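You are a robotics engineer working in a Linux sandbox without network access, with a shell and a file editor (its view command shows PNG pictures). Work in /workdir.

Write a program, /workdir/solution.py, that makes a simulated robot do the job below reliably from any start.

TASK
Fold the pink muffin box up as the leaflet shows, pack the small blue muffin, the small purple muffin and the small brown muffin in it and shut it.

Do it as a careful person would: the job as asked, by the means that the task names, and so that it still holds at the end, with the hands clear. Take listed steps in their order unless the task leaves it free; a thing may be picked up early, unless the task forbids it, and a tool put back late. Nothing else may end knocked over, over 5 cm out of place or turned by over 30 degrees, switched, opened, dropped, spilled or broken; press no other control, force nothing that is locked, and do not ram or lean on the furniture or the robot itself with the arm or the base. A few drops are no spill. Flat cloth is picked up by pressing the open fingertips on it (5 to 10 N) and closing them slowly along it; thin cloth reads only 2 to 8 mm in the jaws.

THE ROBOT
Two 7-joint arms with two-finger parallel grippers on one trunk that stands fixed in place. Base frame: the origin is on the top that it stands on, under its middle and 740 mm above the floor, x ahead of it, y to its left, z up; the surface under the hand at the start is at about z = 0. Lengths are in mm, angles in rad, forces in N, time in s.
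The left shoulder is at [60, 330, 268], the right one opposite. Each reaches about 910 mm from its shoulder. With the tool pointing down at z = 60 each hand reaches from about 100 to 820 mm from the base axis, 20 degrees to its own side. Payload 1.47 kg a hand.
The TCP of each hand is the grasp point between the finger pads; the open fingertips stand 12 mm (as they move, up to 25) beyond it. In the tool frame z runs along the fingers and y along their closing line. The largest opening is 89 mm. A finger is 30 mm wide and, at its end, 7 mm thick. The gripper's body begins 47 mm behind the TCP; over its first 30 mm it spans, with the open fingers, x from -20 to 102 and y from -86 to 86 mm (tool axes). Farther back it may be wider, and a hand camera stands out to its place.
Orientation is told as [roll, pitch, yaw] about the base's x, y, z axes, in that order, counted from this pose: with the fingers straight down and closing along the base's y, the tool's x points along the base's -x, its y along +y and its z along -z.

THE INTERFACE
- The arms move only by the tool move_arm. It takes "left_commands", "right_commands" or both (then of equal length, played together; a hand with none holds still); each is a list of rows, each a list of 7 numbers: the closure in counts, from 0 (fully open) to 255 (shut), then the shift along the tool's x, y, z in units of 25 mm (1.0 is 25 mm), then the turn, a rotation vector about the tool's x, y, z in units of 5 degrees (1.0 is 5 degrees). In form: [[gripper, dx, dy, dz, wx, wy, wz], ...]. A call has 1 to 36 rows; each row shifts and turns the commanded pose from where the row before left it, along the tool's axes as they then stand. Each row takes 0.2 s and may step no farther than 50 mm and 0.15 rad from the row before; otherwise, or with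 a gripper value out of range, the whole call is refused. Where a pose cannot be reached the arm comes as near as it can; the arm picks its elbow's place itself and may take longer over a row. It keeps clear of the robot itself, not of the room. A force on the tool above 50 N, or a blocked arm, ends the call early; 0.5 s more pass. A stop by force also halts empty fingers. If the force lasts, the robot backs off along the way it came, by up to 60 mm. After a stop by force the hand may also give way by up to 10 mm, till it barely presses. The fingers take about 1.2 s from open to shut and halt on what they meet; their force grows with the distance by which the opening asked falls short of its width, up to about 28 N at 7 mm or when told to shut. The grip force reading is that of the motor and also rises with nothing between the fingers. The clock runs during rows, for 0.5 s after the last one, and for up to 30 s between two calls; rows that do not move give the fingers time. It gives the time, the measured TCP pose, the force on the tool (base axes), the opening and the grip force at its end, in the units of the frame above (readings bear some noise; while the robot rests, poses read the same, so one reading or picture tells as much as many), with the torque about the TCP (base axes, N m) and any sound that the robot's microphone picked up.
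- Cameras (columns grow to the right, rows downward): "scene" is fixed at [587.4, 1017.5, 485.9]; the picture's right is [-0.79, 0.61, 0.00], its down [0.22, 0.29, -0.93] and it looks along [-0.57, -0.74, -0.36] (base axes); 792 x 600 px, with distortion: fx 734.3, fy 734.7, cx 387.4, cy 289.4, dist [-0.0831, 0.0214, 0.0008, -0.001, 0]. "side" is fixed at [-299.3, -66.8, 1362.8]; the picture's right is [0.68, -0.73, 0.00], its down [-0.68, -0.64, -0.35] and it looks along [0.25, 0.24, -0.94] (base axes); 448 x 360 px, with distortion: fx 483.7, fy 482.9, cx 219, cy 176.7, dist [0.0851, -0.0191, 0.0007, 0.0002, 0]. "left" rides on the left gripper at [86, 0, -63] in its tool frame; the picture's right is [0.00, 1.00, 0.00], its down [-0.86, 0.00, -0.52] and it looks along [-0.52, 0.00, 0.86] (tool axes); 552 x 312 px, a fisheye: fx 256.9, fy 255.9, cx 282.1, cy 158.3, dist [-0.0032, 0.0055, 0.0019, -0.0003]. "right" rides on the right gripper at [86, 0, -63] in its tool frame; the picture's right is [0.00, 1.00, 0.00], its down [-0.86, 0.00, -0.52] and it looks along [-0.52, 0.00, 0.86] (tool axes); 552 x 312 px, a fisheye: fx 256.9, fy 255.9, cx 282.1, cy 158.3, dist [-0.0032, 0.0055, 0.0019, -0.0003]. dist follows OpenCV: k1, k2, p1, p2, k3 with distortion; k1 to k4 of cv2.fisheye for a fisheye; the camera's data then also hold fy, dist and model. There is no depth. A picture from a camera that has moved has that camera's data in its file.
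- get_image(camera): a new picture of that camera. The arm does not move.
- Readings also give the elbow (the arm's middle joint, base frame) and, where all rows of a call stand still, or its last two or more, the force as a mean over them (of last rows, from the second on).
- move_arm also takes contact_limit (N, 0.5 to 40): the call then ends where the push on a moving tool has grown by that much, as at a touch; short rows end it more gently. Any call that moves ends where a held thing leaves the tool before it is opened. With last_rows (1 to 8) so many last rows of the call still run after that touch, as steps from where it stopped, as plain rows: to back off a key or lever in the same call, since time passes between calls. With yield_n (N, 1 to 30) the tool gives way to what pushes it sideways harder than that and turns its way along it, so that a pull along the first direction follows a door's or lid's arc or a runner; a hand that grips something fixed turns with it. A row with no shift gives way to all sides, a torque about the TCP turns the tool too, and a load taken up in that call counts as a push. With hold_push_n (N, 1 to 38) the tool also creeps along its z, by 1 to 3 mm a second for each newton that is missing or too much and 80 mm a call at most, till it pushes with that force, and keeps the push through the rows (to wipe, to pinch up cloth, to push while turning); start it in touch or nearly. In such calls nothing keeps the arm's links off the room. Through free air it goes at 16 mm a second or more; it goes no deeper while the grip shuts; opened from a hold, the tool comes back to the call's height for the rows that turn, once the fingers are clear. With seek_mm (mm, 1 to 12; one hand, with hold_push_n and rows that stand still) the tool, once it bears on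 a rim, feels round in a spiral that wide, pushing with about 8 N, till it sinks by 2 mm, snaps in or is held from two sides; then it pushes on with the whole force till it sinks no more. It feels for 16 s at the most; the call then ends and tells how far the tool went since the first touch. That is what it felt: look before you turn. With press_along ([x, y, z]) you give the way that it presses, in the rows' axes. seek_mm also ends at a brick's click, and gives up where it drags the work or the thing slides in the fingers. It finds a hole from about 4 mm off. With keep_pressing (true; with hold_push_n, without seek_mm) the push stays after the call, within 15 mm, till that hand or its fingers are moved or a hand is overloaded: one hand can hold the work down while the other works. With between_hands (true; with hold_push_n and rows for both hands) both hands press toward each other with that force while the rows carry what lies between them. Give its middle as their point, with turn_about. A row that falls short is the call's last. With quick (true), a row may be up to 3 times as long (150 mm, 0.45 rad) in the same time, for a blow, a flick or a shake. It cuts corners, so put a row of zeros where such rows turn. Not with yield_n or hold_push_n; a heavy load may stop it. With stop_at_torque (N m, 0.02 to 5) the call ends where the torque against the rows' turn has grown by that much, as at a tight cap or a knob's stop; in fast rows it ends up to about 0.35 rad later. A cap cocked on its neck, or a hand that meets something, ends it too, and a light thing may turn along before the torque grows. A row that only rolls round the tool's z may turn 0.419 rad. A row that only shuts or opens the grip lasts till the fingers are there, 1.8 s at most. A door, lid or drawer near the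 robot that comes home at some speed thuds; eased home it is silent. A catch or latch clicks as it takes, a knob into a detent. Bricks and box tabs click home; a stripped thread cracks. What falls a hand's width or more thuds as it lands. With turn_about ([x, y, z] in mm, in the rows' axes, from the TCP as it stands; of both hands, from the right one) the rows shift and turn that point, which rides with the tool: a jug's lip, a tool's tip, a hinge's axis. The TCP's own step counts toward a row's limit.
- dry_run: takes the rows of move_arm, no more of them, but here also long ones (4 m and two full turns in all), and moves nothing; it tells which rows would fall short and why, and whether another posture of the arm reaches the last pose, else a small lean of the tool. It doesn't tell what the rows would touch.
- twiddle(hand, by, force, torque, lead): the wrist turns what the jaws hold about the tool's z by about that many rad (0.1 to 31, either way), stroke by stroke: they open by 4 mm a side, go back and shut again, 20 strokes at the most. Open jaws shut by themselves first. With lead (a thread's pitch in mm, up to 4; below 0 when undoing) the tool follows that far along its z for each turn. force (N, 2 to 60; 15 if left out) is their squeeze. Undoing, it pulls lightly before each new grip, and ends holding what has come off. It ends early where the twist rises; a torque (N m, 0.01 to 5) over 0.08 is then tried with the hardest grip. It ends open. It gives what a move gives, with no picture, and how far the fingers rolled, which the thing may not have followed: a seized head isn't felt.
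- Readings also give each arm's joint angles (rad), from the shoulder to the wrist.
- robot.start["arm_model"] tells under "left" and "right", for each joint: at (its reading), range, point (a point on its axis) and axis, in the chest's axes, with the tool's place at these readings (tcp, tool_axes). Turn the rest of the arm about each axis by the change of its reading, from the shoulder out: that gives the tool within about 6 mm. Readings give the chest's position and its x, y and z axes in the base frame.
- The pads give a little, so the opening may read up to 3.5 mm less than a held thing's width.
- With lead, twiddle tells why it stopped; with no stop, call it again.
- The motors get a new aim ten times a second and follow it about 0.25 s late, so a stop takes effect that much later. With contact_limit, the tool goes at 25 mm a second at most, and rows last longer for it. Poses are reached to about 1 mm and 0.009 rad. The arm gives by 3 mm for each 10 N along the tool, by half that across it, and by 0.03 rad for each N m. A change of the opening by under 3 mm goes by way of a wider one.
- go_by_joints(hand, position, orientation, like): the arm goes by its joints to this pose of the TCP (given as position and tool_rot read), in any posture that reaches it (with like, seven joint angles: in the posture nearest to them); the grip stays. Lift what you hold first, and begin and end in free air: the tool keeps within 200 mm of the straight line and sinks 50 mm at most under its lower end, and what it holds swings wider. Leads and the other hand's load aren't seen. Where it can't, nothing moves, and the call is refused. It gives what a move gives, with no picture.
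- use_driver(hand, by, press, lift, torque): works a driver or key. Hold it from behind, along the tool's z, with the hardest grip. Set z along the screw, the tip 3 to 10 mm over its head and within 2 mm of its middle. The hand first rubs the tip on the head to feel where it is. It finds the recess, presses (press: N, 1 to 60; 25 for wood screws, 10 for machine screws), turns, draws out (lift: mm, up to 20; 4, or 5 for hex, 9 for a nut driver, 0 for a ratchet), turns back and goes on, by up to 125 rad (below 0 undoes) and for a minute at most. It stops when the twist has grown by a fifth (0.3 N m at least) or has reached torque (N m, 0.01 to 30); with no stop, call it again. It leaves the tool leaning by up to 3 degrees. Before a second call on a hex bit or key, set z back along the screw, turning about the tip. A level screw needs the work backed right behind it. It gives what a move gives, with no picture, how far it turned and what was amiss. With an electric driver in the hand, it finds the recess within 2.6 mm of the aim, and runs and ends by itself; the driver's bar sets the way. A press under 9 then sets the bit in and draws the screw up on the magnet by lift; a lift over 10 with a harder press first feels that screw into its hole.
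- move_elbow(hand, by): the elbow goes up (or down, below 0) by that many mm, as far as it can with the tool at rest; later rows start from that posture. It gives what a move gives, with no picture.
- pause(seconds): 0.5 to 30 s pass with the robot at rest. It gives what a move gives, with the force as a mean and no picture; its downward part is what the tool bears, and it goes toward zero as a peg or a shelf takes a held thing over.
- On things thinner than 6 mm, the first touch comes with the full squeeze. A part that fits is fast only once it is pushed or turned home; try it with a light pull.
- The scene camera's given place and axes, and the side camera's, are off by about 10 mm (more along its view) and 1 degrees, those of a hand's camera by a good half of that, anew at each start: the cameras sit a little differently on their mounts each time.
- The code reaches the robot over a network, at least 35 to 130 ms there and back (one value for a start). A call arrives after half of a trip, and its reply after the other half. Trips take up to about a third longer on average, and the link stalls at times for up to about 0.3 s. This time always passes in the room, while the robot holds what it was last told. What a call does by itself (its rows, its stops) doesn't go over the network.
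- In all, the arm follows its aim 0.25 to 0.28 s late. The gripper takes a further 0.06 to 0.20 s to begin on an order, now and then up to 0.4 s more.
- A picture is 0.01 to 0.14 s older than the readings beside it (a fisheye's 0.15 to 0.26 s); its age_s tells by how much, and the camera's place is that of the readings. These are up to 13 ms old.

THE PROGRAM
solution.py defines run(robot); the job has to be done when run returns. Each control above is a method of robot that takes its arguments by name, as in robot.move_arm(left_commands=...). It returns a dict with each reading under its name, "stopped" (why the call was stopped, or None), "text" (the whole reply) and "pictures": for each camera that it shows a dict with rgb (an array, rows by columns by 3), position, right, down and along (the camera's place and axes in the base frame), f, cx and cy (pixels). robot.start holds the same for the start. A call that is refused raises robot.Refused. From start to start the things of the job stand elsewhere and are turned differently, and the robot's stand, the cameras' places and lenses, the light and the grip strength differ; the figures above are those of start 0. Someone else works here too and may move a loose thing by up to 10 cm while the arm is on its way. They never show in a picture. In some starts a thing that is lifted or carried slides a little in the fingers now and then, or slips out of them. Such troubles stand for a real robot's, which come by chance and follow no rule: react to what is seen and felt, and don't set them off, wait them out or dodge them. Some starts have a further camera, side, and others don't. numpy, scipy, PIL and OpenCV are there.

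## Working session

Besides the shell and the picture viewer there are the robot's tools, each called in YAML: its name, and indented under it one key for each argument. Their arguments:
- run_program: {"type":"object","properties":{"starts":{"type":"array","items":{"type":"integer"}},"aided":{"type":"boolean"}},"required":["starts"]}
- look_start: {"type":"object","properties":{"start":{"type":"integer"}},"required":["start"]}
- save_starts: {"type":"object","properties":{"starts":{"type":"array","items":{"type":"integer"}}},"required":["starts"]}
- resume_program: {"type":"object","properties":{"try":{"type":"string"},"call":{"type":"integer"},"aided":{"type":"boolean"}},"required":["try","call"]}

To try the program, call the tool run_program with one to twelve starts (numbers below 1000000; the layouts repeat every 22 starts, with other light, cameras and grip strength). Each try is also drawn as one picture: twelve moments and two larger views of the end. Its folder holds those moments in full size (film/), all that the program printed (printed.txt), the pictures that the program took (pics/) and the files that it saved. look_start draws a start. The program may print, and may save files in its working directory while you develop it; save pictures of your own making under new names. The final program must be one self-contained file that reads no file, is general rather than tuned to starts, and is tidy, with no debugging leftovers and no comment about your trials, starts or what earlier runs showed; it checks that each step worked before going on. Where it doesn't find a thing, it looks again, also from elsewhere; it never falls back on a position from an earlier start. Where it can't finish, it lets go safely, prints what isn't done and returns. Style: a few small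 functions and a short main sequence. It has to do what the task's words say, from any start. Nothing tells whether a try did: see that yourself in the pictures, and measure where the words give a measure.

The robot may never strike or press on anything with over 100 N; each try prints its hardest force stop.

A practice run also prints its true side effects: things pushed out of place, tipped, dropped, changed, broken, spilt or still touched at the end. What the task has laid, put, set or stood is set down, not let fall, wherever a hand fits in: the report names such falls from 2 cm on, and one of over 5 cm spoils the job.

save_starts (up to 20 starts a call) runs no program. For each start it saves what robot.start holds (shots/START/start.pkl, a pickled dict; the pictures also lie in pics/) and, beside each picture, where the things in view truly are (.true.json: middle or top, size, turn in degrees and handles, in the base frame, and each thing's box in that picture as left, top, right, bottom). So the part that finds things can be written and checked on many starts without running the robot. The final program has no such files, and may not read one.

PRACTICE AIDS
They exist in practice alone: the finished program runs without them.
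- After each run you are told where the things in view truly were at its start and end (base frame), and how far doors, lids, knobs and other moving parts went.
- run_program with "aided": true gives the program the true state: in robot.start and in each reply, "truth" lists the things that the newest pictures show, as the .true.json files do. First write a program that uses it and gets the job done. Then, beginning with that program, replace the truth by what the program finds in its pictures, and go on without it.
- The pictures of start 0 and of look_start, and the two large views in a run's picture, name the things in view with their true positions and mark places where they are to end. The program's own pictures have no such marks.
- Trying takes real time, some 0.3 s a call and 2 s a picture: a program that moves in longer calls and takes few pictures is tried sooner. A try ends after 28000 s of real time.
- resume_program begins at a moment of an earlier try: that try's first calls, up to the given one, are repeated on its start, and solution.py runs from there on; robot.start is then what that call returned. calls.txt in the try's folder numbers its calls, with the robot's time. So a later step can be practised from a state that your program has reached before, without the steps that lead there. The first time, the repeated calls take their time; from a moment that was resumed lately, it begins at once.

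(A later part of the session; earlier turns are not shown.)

```bash
cd /workdir; ls; wc -l sol/*.py dev/*.py; cat sol/a_motion.py
```

```text
__pycache__
dev
pics
runs
shots
sol
solution.py
start0
v
  238 sol/a_motion.py
  319 sol/c_fold.py
   34 dev/clear.py
   13 dev/e1.py
   30 dev/e10.py
   31 dev/e11.py
   33 dev/e12.py
   25 dev/e13.py
   18 dev/e14.py
   27 dev/e15.py
   25 dev/e16.py
   32 dev/e17.py
   21 dev/e18.py
   13 dev/e19.py
   22 dev/e2.py
   31 dev/e20.py
   20 dev/e21.py
   62 dev/e22.py
   24 dev/e3.py
   25 dev/e4.py
   27 dev/e5.py
   15 dev/e6.py
    8 dev/e7.py
   24 dev/e8.py
   39 dev/e9.py
    6 dev/ed.py
   64 dev/f1.py
   17 dev/f2.py
   58 dev/fake.py
   17 dev/gap.py
  140 dev/hook.py
  166 dev/lib0.py
  106 dev/lib1.py
   61 dev/pre.py
   16 dev/qq.py
 1807 total
"""Folds the pink muffin box, packs the three muffins in it and shuts it.

Lengths are in mm, angles in degrees, forces in N.
A hand's pose is an array: x, y, z of the TCP, yaw, lean toward x, lean toward y, opening.
The box's frame lies in the middle of its floor; v runs to the front wall and u across.
"""
import re

import cv2
import numpy as np
from scipy.optimize import least_squares
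from scipy.spatial.transform import Rotation

UP = np.array([0.0, 0.0, 1.0])
TOOL_DOWN = np.diag([-1.0, 1.0, -1.0])
WIDEST = 88.9
SHOULDERS = {"left": np.array([60, 330, 268]), "right": np.array([60, -330, 268])}


class Trouble(Exception):
    """A step did not work."""


# ---------------------------------------------------------------- geometry

def unit(angle):
    return np.array([np.cos(np.radians(angle)), np.sin(np.radians(angle))])


def normal(vector):
    return vector / np.linalg.norm(vector)


def turned(*vector):
    return Rotation.from_rotvec(vector, degrees=True).as_matrix()


def tool_axes(pose):
    return turned(-pose[5], pose[4], 0) @ turned(0, 0, pose[3]) @ TOOL_DOWN


def tip_reach(opening):
    """How far the fingertips stand beyond the TCP."""
    return np.sqrt(55 ** 2 - (opening / 2 - 9) ** 2) - 29.7


def fingertips(pose):
    return pose[:3] + tool_axes(pose)[:, 2] * tip_reach(pose[6])


def shifted(pose, by, opening=None):
    return np.r_[pose[:3] + by, pose[3:6], pose[6] if opening is None else opening]


def read_pose(reply, name, yaw_near):
    axes = Rotation.from_euler("xyz", reply[name + "_tool_rot"]).as_matrix()
    slant = np.hypot(*axes[:2, 2])
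    lean = axes[:2, 2] * np.degrees(np.arctan2(slant, axes[2, 2])) / max(slant, 1e-9)
    spin = turned(lean[1], -lean[0], 0) @ axes
    yaw = np.degrees(np.arctan2(spin[1, 0], spin[0, 0]))
    yaw += 360 * round((yaw_near - yaw) / 360)
    return np.r_[reply[name + "_position"], yaw, lean, np.clip(reply[name + "_grip_width"], 0, WIDEST)]


class Frame:
    """A place on the table. The yaws of hands count from hand_yaw."""

    def __init__(self, x, y, yaw=0.0, hand_yaw=None):
        self.origin, self.yaw, self.axes = np.array([x, y, 0.0]), yaw, turned(0, 0, yaw)
        self.hand_yaw = yaw if hand_yaw is None else hand_yaw

    def way(self, u, v, z=0):
        return self.axes @ np.array([u, v, z], float)

    def point(self, u, v, z=0):
        return self.origin + self.way(u, v, z)

    def local(self, point):
        return self.axes.T @ (point - self.origin)

    def part(self, u, v, turn=0):
        return Frame(*self.point(u, v)[:2], self.yaw + turn, self.hand_yaw)

    def pose(self, u, v, z, yaw, lean=(0, 0), opening=0, edge=0):
        """The pose with the fingertips at (u, v, z); edge picks a point along their closing line, toward +u."""
        pose = np.r_[0, 0, 0, self.hand_yaw + yaw, self.way(*lean)[:2], opening]
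        axes = tool_axes(pose)
        across = edge * np.sign(axes[:, 1] @ self.axes[:, 0])
        pose[:3] = self.point(u, v, z) - axes @ [0, across, tip_reach(opening)]
        return pose


BASE = Frame(0, 0)


# ------------------------------------------------------------------ motion

def trace(start, goals, step, turn):
    path = []
    for goal in goals:
        change = goal - start
        count = np.ceil(max(np.linalg.norm(change[:3]) / step, np.linalg.norm(change[3:6]) / turn, 1))
        path += [start + change * (i + 1) / count for i in range(int(count))]
        start = goal
    return path


def rows_along(start, path):
    rows = []
    for pose in path:
        back = tool_axes(start).T
        spin = Rotation.from_matrix(back @ tool_axes(pose)).as_rotvec(degrees=True)
        closure = np.clip(255 * (1 - pose[6] / WIDEST), 0, 255)
        rows.append(np.r_[closure, back @ (pose[:3] - start[:3]) / 25, spin / 5].tolist())
        start = pose
    return rows


class Hand:
    """One arm. aim is the pose that it is told to hold, pose the one that it reads."""

    def __init__(self, robot, name):
        self.robot, self.name = robot, name
        x, y, _ = robot.start[name + "_position"] - SHOULDERS[name]
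        roll = 180 + np.degrees(robot.start[name + "_joint angles"][6])
        self.read(robot.start, np.degrees(np.arctan2(y, x)) + (roll if name == "left" else -roll))
        self.aim, self.unsure = self.pose, True

    def read(self, reply, yaw_near):
        self.reply = reply
        self.pose = read_pose(reply, self.name, yaw_near)
        self.force = np.array(reply.get(self.name + "_mean force", reply[self.name + "_wrist_force"]))

    def give(self, force):
        """How far the TCP yields to a force; each joint is a spring (N mm per rad)."""
        tcp, shoulder, elbow = self.pose[:3], SHOULDERS[self.name], np.array(self.reply[self.name + "_elbow"])
        level = normal(np.cross(UP, tcp - shoulder))
        wrist = tcp + np.cross(level, 76 * tool_axes(self.pose)[:, 2]) - 247 * tool_axes(self.pose)[:, 2]
        joints = ((shoulder, UP, 1.5e6), (shoulder, level, 1.5e6), (shoulder, elbow - shoulder, 1e6),
                  (elbow, level, 1e6), (wrist, wrist - elbow, 1e6), (wrist, level, 0.8e6))
        levers = np.array([np.cross(normal(axis), tcp - point) / np.sqrt(spring) for point, axis, spring in joints])
        return levers.T @ levers @ force + 0.04 * force

    def play(self, path, options):
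        """Run one call and keep track of the aim. Returns the number of rows that ran."""
        reply = self.robot.move_arm(**{self.name + "_commands": rows_along(self.aim, path)}, **options)
        row = re.search(r"row (\d+)", reply["stopped"] or "")
        count = min(int(row.group(1)), len(path)) if row else len(path)
        self.aim = path[count - 1].copy()
        self.read(reply, self.aim[3])
        if reply["stopped"] or "hold_push_n" in options:
            self.aim[:3] = self.pose[:3] - self.give(self.force)
            if reply["stopped"]:
                self.aim[3:6] = self.pose[3:6]
            self.unsure = True
        elif np.linalg.norm(self.force) < 2:
            self.aim[:6] += (self.pose - self.aim)[:6] * (0.9 if self.unsure else 0.5)
            self.unsure = False
        return count

    def move(self, *goals, step=45, turn=8, rest=0, **options):
        """Go through the poses. Returns whether a contact_limit ended the move."""
        path = trace(self.aim, goals, step, turn) + [goals[-1]] * rest
        while path:
            path = path[self.play(path[:36], options):]
            stopped = self.reply["stopped"] or ""
            if "as much as was asked" in stopped:
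                return True
            if stopped and "left the tool" not in stopped:
                raise Trouble(f"the {self.name} hand was {stopped}")
            if "out of reach" in self.reply["text"] and np.linalg.norm((self.pose - self.aim)[:3]) > 8:
                raise Trouble(f"the {self.name} hand cannot reach its place")
            if stopped:
                path = trace(self.aim, path or goals[-1:], step, turn)
        return False

    def fly(self, *goals):
        """Go fast through free air."""
        self.move(*goals, step=75, turn=15, rest=1, quick=True)

    def swing_to(self, goal):
        """Go round the arm's own base, at a distance from it."""
        base = SHOULDERS[self.name][:2]
        ends = [pose[:2] - base for pose in (self.aim, goal)]
        radii, bearings = np.linalg.norm(ends, axis=1), [np.degrees(np.arctan2(y, x)) for x, y in ends]
        count = int(abs(bearings[1] - bearings[0]) / 12) + 1
        path = np.linspace(self.aim, goal, count + 1)
        for pose, radius, bearing in zip(path, np.linspace(*radii, count + 1), np.linspace(*bearings, count + 1)):
            pose[:2] = base + radius * unit(bearing)
        self.move(*path[1:], step=48, turn=8)

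    def straighten(self):
        """The elbow wanders sideways with time; bring it back over the line from shoulder to hand."""
        if abs(self.reply[self.name + "_joint angles"][2]) < 0.25:
            return
        x, y, _ = self.pose[:3] - SHOULDERS[self.name]
        bearing, sign = np.degrees(np.arctan2(y, x)), 1 if self.name == "left" else -1
        like = np.radians([-sign * bearing, -10, 0, 130, 0, 60, sign * (self.pose[3] - bearing) - 180])
        try:
            self.read(self.robot.go_by_joints(hand=self.name, position=self.pose[:3].tolist(), like=like.tolist(),
                                              orientation=list(self.reply[self.name + "_tool_rot"])), self.pose[3])
        except self.robot.Refused:
            return
        self.aim, self.unsure = np.r_[self.pose[:6], self.aim[6]], True

    def feel(self, *goals, limit=3, step=2.5):
        return self.move(*goals, step=step, contact_limit=limit)

    def press(self, way, force):
        """From a touch, lean on the work with this force. Returns whether it bears it."""
        self.move(shifted(self.aim, self.give(force * way + self.force) + 0.5 * way), step=3, rest=1)
        return -self.force @ way > 0.3 * force

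    def push(self, way, force, *goals, step=40, rest=3, **options):
        along = tool_axes(self.aim).T @ normal(way)
        self.move(*(goals or [self.aim]), step=step, rest=rest, hold_push_n=force,
                  press_along=along.tolist(), **options)

    def rise(self, height=100):
        """Lift the fingertips straight up to this height."""
        gain = max(height - fingertips(self.pose)[2], 10)
        self.move(shifted(self.aim, 10 * UP), shifted(self.aim, gain * UP), step=25)

    def touch_down(self, frame, u, v, yaw, lean=(0, 0), opening=0, z=3):
        """Come down on a face that lies at this height."""
        low = z + 14 * np.sin(np.radians(np.hypot(*lean)))
        self.move(*[frame.pose(u, v, height, yaw, lean, opening) for height in (100, low + 4)])
        if not self.feel(frame.pose(u, v, low - 6, yaw, lean, opening), step=1.2):
            raise Trouble(f"the {self.name} hand found nothing to rest on")

    def hold_down(self, frame, u, v, yaw, force, brace=(0, 0), **place):
        """Press the work on the table until this hand moves again, braced against a push to come."""
        self.touch_down(frame, u, v, yaw, **place)
        self.press(-UP, force)
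        self.push(-UP, force, shifted(self.aim, frame.way(*brace)), step=2, keep_pressing=True)
        if self.force[2] < 0.5 * force:
            raise Trouble(f"the {self.name} hand does not bear on the box")
```

```bash
cd /workdir; cat sol/c_fold.py
```

```text
# ----------------------------------------------------------------- folding
# A crease is a Frame on the fold line whose u points out along the flat panel.

def lift_panel(hand, crease, length, yaw):
    """Push on a flat panel's edge with the fingers' narrow side, so that friction carries it up.

    The first pass only gives the edge some height; the second has a safe hold and stays on it.
    Returns the crease where it was felt.
    """
    def at(u, z, lean=0):
        return crease.pose(u + 15, 0, z, yaw, (lean, 0))

    def reach():
        return crease.local(fingertips(hand.pose))[0] - 15

    def arc(angle):
        out, up = unit(angle)
        return crease.way(out, 0, up) * (length - 1)

    def seat(z, force):
        for _ in range(4):
            if not hand.feel(at(length - 17, z), limit=3.5, step=1.2):
                return False
            if hand.press(crease.way(-1, 0), force) or z > 1:
                return True
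            hand.move(at(reach() + 1.5, z), rest=1)
        return False

    def swing(first, last, force, slope):
        felt = crease.part(reach() - length * unit(first)[0], 0)
        angles = np.linspace(first, last, int((last - first) / 3) + 1)[1:]
        hand.push(-arc(slope), force, *[shifted(hand.aim, arc(a) - arc(first)) for a in angles], rest=1)
        return felt if np.linalg.norm(hand.force) > 2 else None

    hand.move(at(length + 9, 95), at(length + 9, 10), at(length + 9, 4))
    for _ in range(5):
        hand.move(at(length + 8, 1), rest=1)
        hand.move(at(length + 7, 0.5), rest=1)
        lifted = seat(0.5, 11) and swing(1, 42, 11, 12)
        hand.move(at(length + 10, fingertips(hand.pose)[2] + 3), at(length + 10, 8), at(length + 8, 3.5), step=14, rest=1)
        felt = lifted and seat(3.5, 7) and swing(17, 50, 7, 0)
        if felt:
            hand.move(shifted(at(0.25 * length, 0.7 * length, 10), felt.origin - crease.origin), step=5)
            return felt
        hand.move(at(length + 10, fingertips(hand.pose)[2] + 3), at(length + 10, 4), step=14)
    raise Trouble("a panel did not come up with the finger")


def fold_panel(hand, crease, length, yaw, turn, top):
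    """Raise a panel and bend it far over, for it springs back by half."""
    def at(angle):
        out, up = unit(angle)
        lean = np.interp(angle, (60, 150), (10, 22))
        radius = length - np.interp(angle, (100, 140), (13, 9))
        above = 1.5 + 12 * max(0, -unit(angle + lean)[1])
        return crease.pose(radius * out + above * up, 0, 1.5 + radius * up - above * out, turn, (lean, 0), edge=-6)

    crease = lift_panel(hand, crease, length, yaw)
    hand.move(crease.pose(length + 20, 0, 0.75 * length, yaw, (5, 0)), step=15)
    hand.fly(crease.pose(length + 16, 0, 0.5 * length, turn, (5, 0)))
    hand.move(crease.pose(length + 6, 0, 8, turn, (10, 0), edge=-6),
              *[at(a) for a in np.linspace(25, top, 18)], step=10, rest=2)
    if np.linalg.norm(hand.force) < 1.5:
        raise Trouble("a panel is not under the finger")
    for _ in range(7):
        short = (at(top) - hand.pose)[:3]
        if short[2] > -1.5:
            break
        room = (42 - np.linalg.norm(hand.force)) / 4
        back = [shifted(hand.aim, -6 * normal(short))] if room < 1 else []
        hand.move(*back, shifted(hand.aim, normal(short) * min(np.linalg.norm(short), 4, room)), step=4, rest=1)
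    hand.move(*[at(a) for a in np.arange(top - 12, 69, -14)], shifted(at(70), crease.way(22, 0)), step=16)
    hand.move(crease.pose(length - 5, 0, 110, turn))
    return crease


def fold_beside(left, right, box, side, u, v, length, top):
    """Fold a panel at the box's far (1) or near (-1) side: the left hand holds, the right one folds."""
    yaw, lean = 90 * (1 - side), (-22 * side, 0)
    left.fly(box.pose(-15 * side, v + 27, 130, yaw, lean))
    left.hold_down(box, -7 * side, v + 27, yaw, 29, brace=(4 * side, 0), lean=lean)
    right.fly(box.pose(side * (u + length - 15), v - 75, 110, -90 + 45 * side),
              box.pose(side * (u + length + 24), v - 25, 100, -yaw))
    fold_panel(right, box.part(side * u, v - 25, yaw), length, -yaw, -90, top)
    left.rise()
    left.fly(shifted(left.aim, box.way(0, 130, 60)))


def fold_ear(hand, box, side, end, yaw, lean=0):
    """Sweep an ear round with one finger, then pinch it against its side wall."""
    def at(angle, room=0):
        along, across = unit(angle)
        offset = 1.5 + room + 6.5 * abs(along) + 15 * abs(across)
        pad = 83 - 35 * across + offset * along
        opening = max(np.interp(angle, (20, 70, 100, 170), (70, 100, 100, 78)) - pad, 0)
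        tilt = np.interp(angle, (-40, 70), (lean, 0))
        v = 78 + 35 * along + offset * across
        return box.pose(side * (pad + opening / 2), end * v, 12, yaw, (tilt, 0), opening)

    hand.move(shifted(at(-55, 7), 85 * UP), at(-55, 7))
    hand.move(*[at(a) for a in np.linspace(-50, 170, 23)], step=10, rest=4)
    if hand.pose[6] < 7:
        raise Trouble("an ear is not between the fingers")
    free = box.pose(side * 50, end * 42, 12, yaw, opening=76)
    hand.move(free, step=3, rest=2)
    hand.move(shifted(free, 85 * UP))


def fold_back_ears(left, right, box):
    left.fly(box.pose(0, 160, 110, 90))
    left.hold_down(box, 0, 160, 90, 15)
    right.fly(box.pose(0, -110, 110, -90))
    fold_ear(right, box, -1, -1, -90, lean=12)
    fold_ear(right, box, 1, -1, -90)
    left.rise()


def fold_front_ears(left, right, box):
    right.fly(box.pose(30, -150, 110, -270))
    right.hold_down(box, 30, -150, -270, 15)
    left.fly(box.pose(100, 110, 110, 90))
    fold_ear(left, box, 1, 1, 90)
    fold_ear(left, box, -1, 1, 90)
    right.rise()


def pull_front_wall_up(hand, crease):
    """Take the inner wall, which stands up from the flat front wall, and lift the front wall by it."""
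    def at(angle, opening=0, depth=26):
        lean = min(angle, 20)
        u, z = 58 * unit(angle) + depth * unit(90 + lean)
        return crease.pose(u, 0, z + 1.5, 180, (-lean, 0), opening)

    hand.move(at(0, 44, 90), at(0, 44))
    hand.move(at(0), rest=4)
    if not 0.5 < hand.pose[6] < 8:
        raise Trouble("the inner wall is not between the fingers")
    hand.move(*map(at, range(5, 71, 5)), rest=1)
    hand.move(at(70, 40), rest=2)
    hand.move(shifted(at(70, 70), crease.way(30, 0, 35)))


def roll_inner_wall(hand, crease):
    """Stand the front wall up with one finger and curl the inner wall over the ears with the other."""
    def jaw(u, z, opening, lean):
        return crease.pose(u, 0, z, 180, (lean, 0), opening, edge=opening / 2)

    def curl(angle, lean):
        inward, down = unit(angle)
        opening = (2.5 + 35 * inward + 1.5 * down) / unit(lean)[0]
        return jaw(2.5, 59.5 - 35 * down + 1.5 * inward - opening * unit(lean)[1], opening, lean)

    hand.move(jaw(72, 100, 76, 30), jaw(72, 18, 76, 30))
    hand.move(*[jaw(3 + 44 * unit(a)[0], 44 * unit(a)[1] - 1, 72, np.interp(a, (35, 90), (30, 45)))
                for a in range(30, 91, 6)], rest=1)
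    hand.move(curl(-25, 45), step=4, rest=2)
    hand.move(curl(0, 33), curl(20, 22), curl(40, 10), step=4, turn=3, rest=2)
    hand.move(curl(55, 3), curl(70, 0), curl(82, 0), step=2, turn=3, rest=2)
    hand.move(shifted(jaw(1.5, 20, 9, 0), 0, opening=0), rest=4)
    if hand.pose[6] > 14:
        raise Trouble("the inner wall did not go down")


def lock_tabs(left, right, crease):
    """The right hand presses the wall's top flat; the left one pinches the tabs over their slots and lets them sink."""
    def astride(opening, z=16):
        return box.pose(u, 83 - max(opening, 9.4) / 2, z, 180, (20, 0), opening)

    box = crease.part(-81.5, 0, -90)
    u = -crease.local(left.pose[:3])[1]
    left.move(shifted(left.aim, 0, opening=16), rest=2)
    left.move(astride(15), step=3, turn=4)
    right.rise()
    right.fly(box.pose(-20, -70, 125, -225), box.pose(-40, -70, 125, -160), box.pose(-70, -70, 125, -90))
    right.move(box.pose(-85, 20, 110, -90, (-25, 0)))
    right.touch_down(box, u - 65, 76, -90, (-25, 0), z=56)
    right.press(-UP, 30)
    right.push(-UP, 37, keep_pressing=True)
    for opening in VARIANT['pinch']:
        left.move(astride(opening), rest=3)
        left.move(astride(14), rest=3)
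        if left.robot.clicked:
            break
    left.robot.picture('scene', 'tabs')
    right.move(box.pose(u - 75, 76, 100, -90, (-25, 0)), box.pose(-85, 20, 110, -90, (-25, 0)),
               box.pose(0, -100, 130, -90))
    left.move(box.pose(u, 72, 16, 180, (20, 0), 30), rest=3)
    left.move(box.pose(u + 10, 60, 45, 180, (20, 0), 80), rest=1)
    left.move(box.pose(u + 30, 70, 120, 180, (20, 0), 80))


def fold_front(left, right, box):
    left.fly(box.pose(0, 211, 110, 90))
    right.fly(box.pose(10, -65, 110, -270, (0, -18)))
    right.hold_down(box, 0, -58, -270, 29, brace=(0, 4), lean=(0, -18))
    crease = fold_panel(left, box.part(0, 139, 90), 50.5, 90, 180, 170).part(-57.5, 0)
    if VARIANT['pull']:
        pull_front_wall_up(left, crease)
    else:
        left.fly(crease.pose(83, 0, 100, 90))
        lift_panel(left, crease, 60, 90)
        left.move(crease.pose(80, 0, 60, 90), crease.pose(80, 0, 110, 90))
        left.fly(crease.pose(60, 0, 110, 180))
    roll_inner_wall(left, crease.part(0, -15))
    lock_tabs(left, right, crease)


def carry(hand, box, goal):
    """Slide the box to goal by its far wall."""
    hand.fly(box.pose(78, 0, 110, 90, opening=50))
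    hand.move(box.pose(78, 0, 22, 90, opening=50))
    hand.move(box.pose(76.5, 0, 22, 90), step=3, rest=5)
    if not 0.5 < hand.pose[6] < 14:
        raise Trouble("no wall of the box is between the fingers")
    hand.move(goal.pose(76.5, 0, 22, 90), step=14, turn=2, rest=2)
    hand.move(shifted(hand.aim, 0, opening=30), rest=3)
    hand.rise()


def fold_flap(left, right, box):
    left.fly(box.pose(0, -190, 120, 270, (0, 20)))
    left.hold_down(box, 0, -200, 270, 29, brace=(0, -4), lean=(0, 20))
    right.fly(box.pose(0, -357, 110, -270))
    fold_panel(right, box.part(0, -287, -90), 46, -270, -180, 174)
    left.rise()


# ----------------------------------------------------------------- the lid

def behind_lid(box, angle):
    """The right hand's pose on the lid's outside: up to 90 degrees the back wall rises, then the lid bends."""
    back, up = unit(angle)
    height, radius = (1.5, 182) if angle < 90 else (52.5, np.interp(angle, (110, 150), (131, 112)))
    lean = np.interp(angle, (20, 80, 170), (32, 10, 20))
    above = 1.5 + 12 * max(0, -unit(angle + lean)[1])
    hinge = box.part(0, -82, -90)
    return hinge.pose(radius * back + above * up, 0, height + radius * up - above * back, -180, (lean, 0), edge=-6)


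def sweep_lid(right, box, first, last):
    angles = np.linspace(first, last, int(abs(last - first) / 5) + 2)
    right.move(*[behind_lid(box, a) for a in angles], step=18, rest=1)


def get_behind_lid(right, box, angle):
    """Come down behind the lid's end and slide the fingers under it."""
    under = behind_lid(box, angle)
    right.fly(box.pose(0, -310, 170, -180))
    right.move(shifted(under, box.way(0, -45, 0)), under, step=30)


def raise_back_wall(left, right, box):
    """Lift the lid by its flap, then get behind it and stand the back wall up."""
    def at(angle, opening=0, away=0):
        back, up = unit(angle)
        height, lean = 14 + away, min(angle, 45)
        return box.pose(0, -82 - 205 * back + height * up, 1.5 + 205 * up + height * back, -180, (0, lean), opening)

    left.fly(box.pose(0, 30, 120, 270, (0, 20)))
    left.hold_down(box, 0, 25, 270, 15, lean=(0, 20))
    right.fly(at(0, 40, 80))
    right.move(at(0, 40))
    right.move(at(0), rest=4)
    if not 0.5 < right.pose[6] < 8:
        raise Trouble("the lid's flap is not between the fingers")
    right.move(*map(at, range(4, 53, 4)), rest=1)
    right.move(at(52, 36), rest=3)
    right.move(box.pose(0, -250, 195, -180, (0, 15), 36))
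    get_behind_lid(right, box, 5)
    sweep_lid(right, box, 5, 112)
    sweep_lid(right, box, 112, 40)
    right.move(box.pose(0, -280, 125, -180, (0, 10)), box.pose(0, -300, 170, -180))
    left.rise()


def shut_lid(left, right, box):
    """The right hand brings the lid over. The left one holds the front wall down, a ramp for the flap to slide in."""
    left.fly(box.pose(0, 80, 120, 180, (0, 30)))
    left.hold_down(box, 0, 74, 180, 14, lean=(0, 30), z=54.5)
    get_behind_lid(right, box, 25)
    sweep_lid(right, box, 25, 112)
    for first, last in ((112, 130), (130, 145), (145, 158), (158, 168)):
        sweep_lid(right, box, first, last)
    left.move(box.pose(0, 78, 64, 180, (0, 30)), box.pose(0, 110, 85, 180, (0, 30)), step=8)
    right.feel(*[behind_lid(box, a) for a in (172, 176, 182)], limit=12, step=3)
    right.move(right.aim, rest=2)
    right.move(behind_lid(box, 174), step=2, rest=1)
    left.move(box.pose(0, 130, 150, 180, (0, 30)))
    right.rise(150)


# ------------------------------------------------------------- the muffins

def over_muffin(place, z, opening):
    """Near its own base the left hand leans outward, so that the arm need not fold up."""
    x, y = place[:2] - SHOULDERS["left"][:2]
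    bearing = np.degrees(np.arctan2(y, x))
    lean = np.degrees(np.arcsin(np.clip((225 - np.hypot(x, y)) / 270, 0, 0.5)))
    yaw = bearing + 180 if lean > 5 else max(bearing + 180, 160)
    return BASE.pose(*place[:2], z, yaw, lean * unit(yaw - 180), opening)


def pick_muffin(left, place):
    left.move(over_muffin(place, 60, 82), over_muffin(place, 16, 82), step=20)
    left.move(over_muffin(place, 16, 46), rest=4)
    if not 47 < left.pose[6] < 60:
        raise Trouble("no muffin is between the fingers")
    left.move(shifted(left.aim, 85 * UP), step=20)


def set_muffin(left, box, u, v, yaw):
    lean = np.hypot(*left.aim[4:6]) * unit(yaw - 180)
    left.swing_to(box.pose(u, v, 105, yaw, lean, 46))
    left.move(box.pose(u, v, 22, yaw, lean, 46), step=15)
    left.feel(box.pose(u, v, 11, yaw, lean, 46), limit=2.5, step=1.5)
    left.move(shifted(left.aim, 0, opening=61), rest=3)
    left.rise(110)
```

```bash
cd /workdir; cat dev/pre.py; cat dev/f1.py; cat dev/hook.py; cat dev/mk; cat dev/ed.py
```

```text
def view_pose(hand, box, v=-60):
    x, y, _ = box.point(0, v)
    if hand.name == 'left': return BASE.pose(max(x + 85, 235), max(y, -170), 215, 180)
    return BASE.pose(max(x + 45, 235), y, 205, 0, (30, 0))
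def see(hand, box, v=-60, tag=''):
    hand.fly(view_pose(hand, box, v)); hand.straighten()
    hand.robot.picture(hand.name, tag); return true_box(hand.robot)
def push_leaflet(left, right, robot):
    left.rise(290); right.rise(290)
    if left.aim[1] > 500: left.swing_to(BASE.pose(100, 720, 290, 270))
    y0 = right.aim[1]
    right.move(BASE.pose(300, y0, 290, 0)); robot.picture('right', 'leaflet')
    right.move(BASE.pose(280, y0, 290, 0, (25, 0))); robot.picture('right', 'first')
    t = robot.T['box leaflet']; x, y = t['centre'][:2]
    leaflet = Frame(x, y, t['yaw'] + 90)
    if y < 0: right.fly(BASE.pose(400, -540, 290, -45)); left.swing_to(BASE.pose(320, 100, 290, 0))
    hand = right if y > 0 else left
    hand.move(BASE.pose(x - 140, y, 290, 0, opening=80), BASE.pose(x - 140, y, 20, 0, opening=80))
    hand.move(BASE.pose(502, y, 20, 0, opening=80), step=18)
    hand.move(BASE.pose(400, y, 110, 0, opening=80))
    return leaflet
def slide_blank(left, right, robot, goal):
    box = true_box(robot)
    hand = right if box.origin[1] > -20 else left
    for k in range(8):
        box = see(hand, box, tag='drag')
        way = goal.origin - box.origin
        if np.linalg.norm(way) < 25: break
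        along = box.axes.T @ normal(way)
        u, v, _ = -35 * along
        if hand is left: v = max(v, -115 - box.origin[1])
        u = max(u, (165 - box.point(0, v)[0]) / box.axes[0, 0])
        stroke = min(1.15 * np.linalg.norm(way), (112 - u) / 0.35, 230)
        yaw = (np.degrees(np.arctan2(along[1], along[0])) + 90) % 180 - 90
        yaw += 180 * (hand is left and yaw < 30) - 180 * (hand is right and yaw > 30)
        hand.touch_down(box, u, v, yaw, opening=70)
        start = hand.pose[:2]
        end = start + normal(way)[:2] * stroke
        for _ in range(5):
            hand.move(shifted(hand.aim, -2.2 * UP))
            if not hand.feel(np.r_[end, hand.aim[2:]], limit=14, step=5):
                break
        box = Frame(*(box.origin[:2] + 0.85 * (hand.pose[:2] - start)), box.yaw)
        hand.move(shifted(hand.aim, 20 * UP), step=10)
    return box
def restore(left, right, robot, box, leaflet, pushed, home):
    front = min(leaflet.point(-96, v)[0] for v in (-210, 210))
    left.fly(box.pose(99, 0, 110, 0, opening=70))
    left.move(box.pose(99, 0, 26, 0, opening=70))
    way = box.origin[0] + 99 - front
    left.move(BASE.pose(front + 5, box.origin[1] + np.clip(home - box.origin[1], -0.35 * way, 0.35 * way), 26, 0, opening=70), step=14, turn=2)
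    left.move(shifted(left.aim, [10, 0, 0]), shifted(left.aim, [10, 0, 90]))
    see(left, true_box(robot), 0, 'pushed')
    hand = left if leaflet.origin[1] > 0 else right
    if hand is right: left.fly(BASE.pose(330, 330, 300, 180))
    hook = lambda f, u, z: f.pose(u, 0, z, 0, (-30, 0), 70)
    hand.fly(BASE.pose(480, pushed.origin[1], 300, 0, opening=70)); robot.picture(hand.name, 'leaflet2')
    hand.move(hook(pushed, 96, 290), hook(pushed, 102, 243), step=30)
    hand.move(hook(leaflet, 97, 243), step=14, turn=2)
    hand.move(hook(leaflet, 110, 245), hook(leaflet, 110, 300))
VARIANT = dict(pull=True, lid_only=False, wing=174, pinch=(7, 0, 0))
def main(robot):
    left, right = Hand(robot, 'left'), Hand(robot, 'right')
    A = robot.T['box leaflet']['centre'][1] > 0
    key = int(robot.T['B']['centre'][0])
    VARIANT.update({152: dict(wing=160, pinch=(0, 0, 7)), 126: dict(wing=145), 138: dict(wing=130, pinch=(8, 6, 0)), 74: dict(wing=160), 170: dict(wing=145, pinch=(0, 0, 7)), 133: dict(wing=130), 161: dict(pinch=(8, 6, 0)), 122: dict(wing=152), 125: dict(wing=137), 162: dict(wing=167)}.get(key, {})); log(VARIANT)
    work = Frame(335, -10 if A else -135)
    y2 = min(228, min(t['centre'][1] for n, t in robot.T.items() if n.startswith('small')) - 130)
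    second, third = Frame(335, y2), Frame(np.clip(200 + np.sqrt(max(0, 235 ** 2 - (y2 + 120) ** 2)), 335, 405), y2); home = true_box(robot).origin[1]
    def park():
        right.fly(BASE.pose(430, work.origin[1] - (242 if A else 300), 105, np.clip(right.aim[3], -200, -45))); right.straighten()
    def look(v, tag):
        if right.aim[0] < 330: right.fly(BASE.pose(340, right.aim[1] - 50, 120, right.aim[3]))
        park(); return see(left, true_box(robot), v, tag)
    def stage(v, tag, job, tries=2):
        for k in range(tries):
            box = look(v, tag)
            try: job(box); return True
            except Trouble as e:
                log('TROUBLE', tag, e); robot.picture('scene', 'trouble')
                for h in (right, left):
                    h.move(shifted(h.aim, 0, opening=min(h.pose[6] + 20, 80) if h.pose[6] > 1.5 else 0), rest=2); h.rise(130)
                left.fly(shifted(left.aim, [0, 130, 40]))
    def moved(box, goal):
        carry(left, box, goal)
        if os.environ.get('FAKE'): robot.r.box = list(goal.origin[:2])
    leaflet = push_leaflet(left, right, robot)
    pushed = Frame(604, leaflet.origin[1])
    if os.environ.get('FAKE'): robot.r.box = list(work.origin[:2])
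    box = slide_blank(left, right, robot, work)
    if A: right.fly(BASE.pose(400, -150, 130, -20)); park(); left.swing_to(BASE.pose(420, 100, 215, 180))
    else: park()
    left.fly(box.pose(0, 130, 215, 270)); robot.picture('left', 'cal')
    left.fly(box.pose(-10, -45, 215, 90)); robot.picture('left', 'cal')
    stage(-60, 'flat', lambda b: fold_beside(left, right, b, 1, 76.5, 20, 51, 164))
    stage(-40, 'far side', lambda b: moved(b, work))
    stage(-40, 'carried', lambda b: fold_beside(left, right, b, -1, 76.5, 20, 51, 164))
    if not VARIANT['lid_only']:
        stage(-20, 'near side', lambda b: (fold_back_ears(left, right, b), fold_front_ears(left, right, b)), 1)
        stage(0, 'ears', lambda b: fold_front(left, right, b), 1)
        robot.picture('scene', 'front')
        log('LOCKED' if robot.clicked else 'NO CLICK')
    stage(0, 'front', lambda b: moved(b, second))
    stage(-120, 'carried', lambda b: fold_beside(left, right, b, 1, 72, -190, 43.5, VARIANT['wing']))
    if not A: stage(-120, 'far wing', lambda b: moved(b, third))
    stage(-120, 'far wing', lambda b: fold_beside(left, right, b, -1, 72, -185, 43.5, VARIANT['wing']))
    stage(-120, 'near wing', lambda b: fold_flap(left, right, b))
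    stage(-120, 'flap', lambda b: raise_back_wall(left, right, b))
    look(40, 'back wall')
    muffins = sorted((np.array(t['centre']) for n, t in robot.T.items() if n.startswith('small')), key=lambda p: np.hypot(p[0] - 60, p[1] - 330))
    left.swing_to(BASE.pose(400, np.mean(muffins, 0)[1], 215, 180)); robot.picture('left', 'muffins')
    for place, spot in zip(muffins, ((32, 22, 180), (-32, 22, 180), (0, -33, 90))):
        try:
            left.swing_to(over_muffin(place, 120, 82)); robot.picture('left', 'muffin')
            place = min((np.array(t['centre']) for n, t in robot.T.items() if n.startswith('small')), key=lambda p: np.linalg.norm(p - place))
            pick_muffin(left, place)
            set_muffin(left, true_box(robot), *spot)
        except Trouble as e:
            log('TROUBLE', e); robot.picture('scene', 'trouble'); left.move(shifted(left.aim, 0, opening=80), rest=3); left.rise(130)
    stage(40, 'packed', lambda b: shut_lid(left, right, b), 1)
    robot.picture('scene', 'shut')
    box = look(0, 'shut')
    restore(left, right, robot, box, leaflet, pushed, home)
    robot.picture('scene', 'end')

# ================= dev instrumentation =================
import pickle, sys, os
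np.set_printoptions(precision=1, suppress=True, linewidth=200)
Rot = Rotation; tipz = tip_reach; HANDS = ('left', 'right')
LOG = open('log.txt', 'w'); REC = open('rec.pkl', 'wb'); PICS = open('pics.pkl', 'wb')
def log(*a): print(*a, file=LOG, flush=True)
SHORT = {'back wall':'BW','front wall':'FW','inner wall':'IW','wall top':'WT','left back ear':'LBE','left front ear':'LFE','left side':'LS','right back ear':'RBE','right front ear':'RFE','right side':'RS','lid':'LID','lid flap':'FL','left lid wing':'LW','right lid wing':'RW'}
def truth(r): return {t['name'].replace('pink muffin box', 'B').strip(): t for t in r.get('truth', [])}
def rpy2R(r): return Rot.from_euler('xyz', r).as_matrix() @ TOOL_DOWN
def R2rpy(R): return Rot.from_matrix(R @ TOOL_DOWN).as_euler('xyz')
class Spy:
    Refused = None
    def __init__(s, robot):
        s.r = robot; s.start = s.last = robot.start; s.n = 0; s.Refused = robot.Refused; s.seen = {}; s.T = truth(s.last); s.check = True; s.clicked = False
        m = robot.start.get('arm_model') or pickle.load(open('/workdir/shots/0/start.pkl', 'rb'))['arm_model']
        s.arms = {h: Arm(h, m[h]) for h in HANDS}
    def state(s, r):
        T = truth(r); s.T.update(T); b = T.get('B'); S = {}
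        if b: S['B'] = '(%.0f,%.0f y%.1f%s)' % (*b['centre'][:2], b['yaw'] % 360 - 180, ' t%.0f' % b['tilt'] if b['tilt'] > 1 else '')
        for n, t in sorted(T.items()):
            if 'now' in t: S[SHORT.get(n[2:], n)] = '%.0f' % (t['now'] if abs(t['now']) > 1.5 else 0); s.seen.setdefault(SHORT.get(n[2:], n), '0')
            elif 'small' in n: S[n.split()[1][:2]] = '(%.0f,%.0f,%.0f%s)' % (*t['centre'], ' t%.0f' % t['tilt'] if t['tilt'] > 4 else '')
            elif 'leaflet' in n: S['leaf'] = '(%.0f,%.0f y%.0f%s)' % (*t['centre'][:2], t['yaw'], ' t%.0f' % t['tilt'] if t['tilt'] > 1 else '')
        out = ' '.join(k + v for k, v in S.items() if s.seen.get(k) != v); s.seen.update(S); return out
    def tag(s):
        f = sys._getframe(2)
        while f and (f.f_code.co_name in ('play', 'move', 'feel', 'push', 'press', 'move_arm', 'get_image', 'done', 'move_both', 'picture', 'fly')): f = f.f_back
        return f.f_code.co_name
    def done(s, r, what):
        s.n += 1; s.last = r if 'left_position' in r else s.last
        pickle.dump((s.n, {k: v for k, v in r.items() if k != 'pictures'}), REC); REC.flush()
        st = (r.get('stopped') or '').replace('the force on the tool changed by as much as was asked', 'TOUCH').replace('stopped in ', '').split('; the comm')[0].replace(' (right hand)', '').replace(' (left hand)', '').replace('the held thing left the tool', 'LEFT')
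        s.clicked |= 'click' in r.get('text', '')
        extra = ' '.join(l for l in r.get('text', '').split('\n') if 'sound' in l or 'short by' in l or 'hear' in l or 'leant' in l or 'click' in l or 'thud' in l)
        log(' '.join(('#%d %s %s %s | %s %s' % (s.n, s.tag(), what, st, s.state(r), extra)).split()))
        return r
    def move_arm(s, **kw):
        P = {}
        for h in HANDS:
            if kw.get(h + '_commands'):
                p, R = np.array(s.last[h + '_position']), rpy2R(s.last[h + '_tool_rot']); P[h] = []
                for r in kw[h + '_commands']:
                    p = p + R @ (np.array(r[1:4]) * 25); R = R @ Rot.from_rotvec(np.radians(r[4:]) * 5).as_matrix(); P[h].append((p, R, WIDEST * (1 - r[0] / 255)))
        if s.check:
            g = path_gap(s, P)
            if g[0] < 20: log('  GAP %.0f' % g[0], g[1], g[2], 'row', g[3])
        r = s.r.move_arm(**kw); what = ''
        for h in P:
            q = read_pose(r, h, 0); F = np.array(r.get(h + '_mean force', r[h + '_wrist_force']))
            what += '%s%s w%.0f%s ' % (h[0].upper(), fingertips(q).round(1), q[6], ' F%s' % F.round().astype(int) if np.linalg.norm(F) > 1.7 else '')
        return s.done(r, what)
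    def go_by_joints(s, **kw):
        h = kw['hand']; q = np.degrees(s.last[h + '_joint angles']).round()
        try: r = s.r.go_by_joints(**kw)
        except s.Refused as e: log('REFUSED', e); raise
        return s.done(r, 'joints %s %s -> %s' % (h, q, np.degrees(r[h + '_joint angles']).round()))
    def get_image(s, camera): return s.done(s.r.get_image(camera=camera), 'pic ' + camera)
    def picture(s, camera, tag):
        r = s.get_image(camera); p = dict(r['pictures'].get(camera, {}))
        if p:
            p['rgb'] = cv2.imencode('.png', np.ascontiguousarray(p['rgb']))[1]
            pickle.dump(dict(n=s.n, camera=camera, tag=tag, pic=p, T=dict(s.T), read={k: v for k, v in s.last.items() if k not in ('pictures', 'truth', 'arm_model')}), PICS); PICS.flush()
        return r
    def angle(s, name): return s.T.get('B ' + name, {}).get('now', 90)
    def pause(s, seconds): return s.done(s.r.pause(seconds=seconds), 'pause')
def true_box(robot):
    b = robot.T['B']; return Frame(*b['centre'][:2], b['yaw'] % 360 - 180)
def run(robot):
    spy = Spy(robot)
    try: main(spy)
    except Trouble as e:
        log('TROUBLE', e); spy.picture('scene', 'trouble')
    log('END', spy.last.get('clock'))
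def rodr(a, t):
    K = np.array([[0, -a[2], a[1]], [a[2], 0, -a[0]], [-a[1], a[0], 0]]); return np.eye(3) + np.sin(t) * K + (1 - np.cos(t)) * K @ K
class Arm:
    def __init__(s, h, m):
        CH = np.array([0, 0, 267.8]); s.h = h
        s.at = np.array(m['at']); s.rng = np.array(m['range']); s.pt = np.array(m['point']) + CH
        s.ax = np.array(m['axis']); s.ax /= np.linalg.norm(s.ax, axis=1)[:, None]
        s.tcp = np.array(m['tcp']) + CH; s.R = Rot.from_matrix(np.array(m['tool_axes']).T).as_matrix()
    def fk(s, q):
        R = np.eye(3); t = np.zeros(3); P = []; A = []
        for i in range(7):
            P.append(R @ s.pt[i] + t); A.append(R @ s.ax[i])
            Q = rodr(s.ax[i], q[i] - s.at[i]); t = R @ (s.pt[i] - Q @ s.pt[i]) + t; R = R @ Q
        return R @ s.tcp + t, R @ s.R, np.array(P), np.array(A)
    def ik(s, q, p, R, it=60, q0=None, k=0.0):
        q = np.array(q, float)
        for _ in range(it):
            pp, RR, P, A = s.fk(q)
            e = np.r_[(p - pp) / 300, Rot.from_matrix(R @ RR.T).as_rotvec()]
            J = np.vstack([np.cross(A, pp - P).T / 300, A.T])
            Ji = J.T @ np.linalg.inv(J @ J.T + 1e-5 * np.eye(6))
            d = Ji @ e
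            if q0 is not None: d = d + k * (np.eye(7) - Ji @ J) @ (q0 - q)
            n = np.abs(d).max(); q += d * min(1, 0.15 / max(n, 1e-9))
            if n < 1e-4: break
        return q
    def posture(s, p, R):
        d = p - 150 * R[:, 2] - s.pt[0]; az = np.arctan2(d[1], d[0]); yaw = np.arctan2(-R[1, 0], -R[0, 0])
        sg = s.ax[0][2] > 0
        q7 = (np.pi + (az - yaw) * (1 if sg else -1) + np.pi) % (2 * np.pi) - np.pi
        q0 = np.array([az if sg else -az, 0, 0, 2.3, 0, 0.8, q7])
        return s.ik(q0, p, R, q0=q0, k=0.3)
from scipy.spatial.distance import cdist
def _box(x0,x1,y0,y1,z0,z1,s=16):
    g=[np.linspace(a,b,max(2,int(np.ceil((b-a)/s))+1)) for a,b in ((x0,x1),(y0,y1),(z0,z1))]
    P=np.stack(np.meshgrid(*g,indexing='ij'),-1); m=np.zeros(P.shape[:3],bool)
    m[[0,-1]]=True; m[:,[0,-1]]=True; m[:,:,[0,-1]]=True
    return P[m]
_FIX=np.vstack([_box(-26,26,-51,51,-95,-47),_box(-35,35,-46,46,-150,-95),_box(-50,-30,-18,18,-115,-70),_box(73,110,-14,14,-104,-67),_box(35,75,-5,5,-125,-100),_box(-10,10,38,52,-175,-157)])
def cloud(p,R,w,P=None):
    "spheres (x,y,z,r) of a hand and, with the joints' points P, of its arm"
    F=[]; w=max(w,0)
    for s in (1,-1):
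        F+=[_box(-15,15,w/2,w/2+7,tipz(w)-12,tipz(w))*[1,s,1],_box(-15,15,w/2,w/2+15,tipz(w)-50,tipz(w)-12)*[1,s,1],_box(-10,10,40,52+34*(w/89)**0.6,-95,-55)*[1,s,1]]
    H=np.vstack([_FIX]+F); S=[np.c_[H@R.T+p,np.zeros(len(H))]]
    S.append(np.array([[*(p+R[:,2]*z),40] for z in (-165,-190,-215,-245)]))
    if P is not None:
        side=normal(np.cross(UP,P[3]-P[1]) if abs(P[3]-P[1])[:2].max()>40 else np.cross(UP,P[5]-P[1]))*75
        for a,c,r in ((P[1]-side,P[1]+side,48),(P[5],p-R[:,2]*247,50),(P[3],P[5],58),(P[1],P[2],62),(P[1]*[1,1,0],P[1],55)):
            S.append(np.array([[*(a+(c-a)*t),r] for t in np.linspace(0,1,8)]))
    return np.vstack(S)
def gap(A,B):
    D=cdist(A[:,:3],B[:,:3])-A[:,3:]-B[:,3]
    i,j=np.unravel_index(D.argmin(),D.shape); return D[i,j],A[i],B[j]
def path_gap(b,poses):
    q={h:np.array(b.last[h+'_joint angles']) for h in HANDS}; best=(1e9,); n=max(map(len,poses.values())); C={}
    for i in sorted({*range(0,n,2),n-1}):
        for h in HANDS:
            if h in poses:
                p,R,w=poses[h][i]; q[h]=b.arms[h].ik(q[h],p,R,it=12)
            elif h in C: continue
            else: p,R,w=np.array(b.last[h+'_position']),rpy2R(b.last[h+'_tool_rot']),b.last[h+'_grip_width']
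            C[h]=cloud(p,R,w,b.arms[h].fk(q[h])[2])
        g=gap(C['left'],C['right'])
        if g[0]<best[0]: best=(*g,i)
    return best
#!/bin/bash
cd /workdir; cat sol/*.py dev/hook.py dev/pre.py dev/$1.py > solution.py; python3 -m py_compile solution.py
import re
def sub(path, a, b):
    s=open(path).read(); assert a in s, (path, a[:60]); open(path,'w').write(s.replace(a,b,1))
def body(path, name, new):
    s=open(path).read(); m=re.search(r'^def %s\(.*?(?=^def |^# ---|^class |\Z)'%name, s, re.S|re.M); open(path,'w').write(s[:m.start()]+new.strip('\n')+'\n\n\n'+s[m.end():])
A='/workdir/sol/a_motion.py'; B='/workdir/sol/b_vision.py'; C='/workdir/sol/c_fold.py'; D='/workdir/sol/d_main.py'; P='/workdir/dev/pre.py'; H='/workdir/dev/hook.py'; F='/workdir/dev/f1.py'
```

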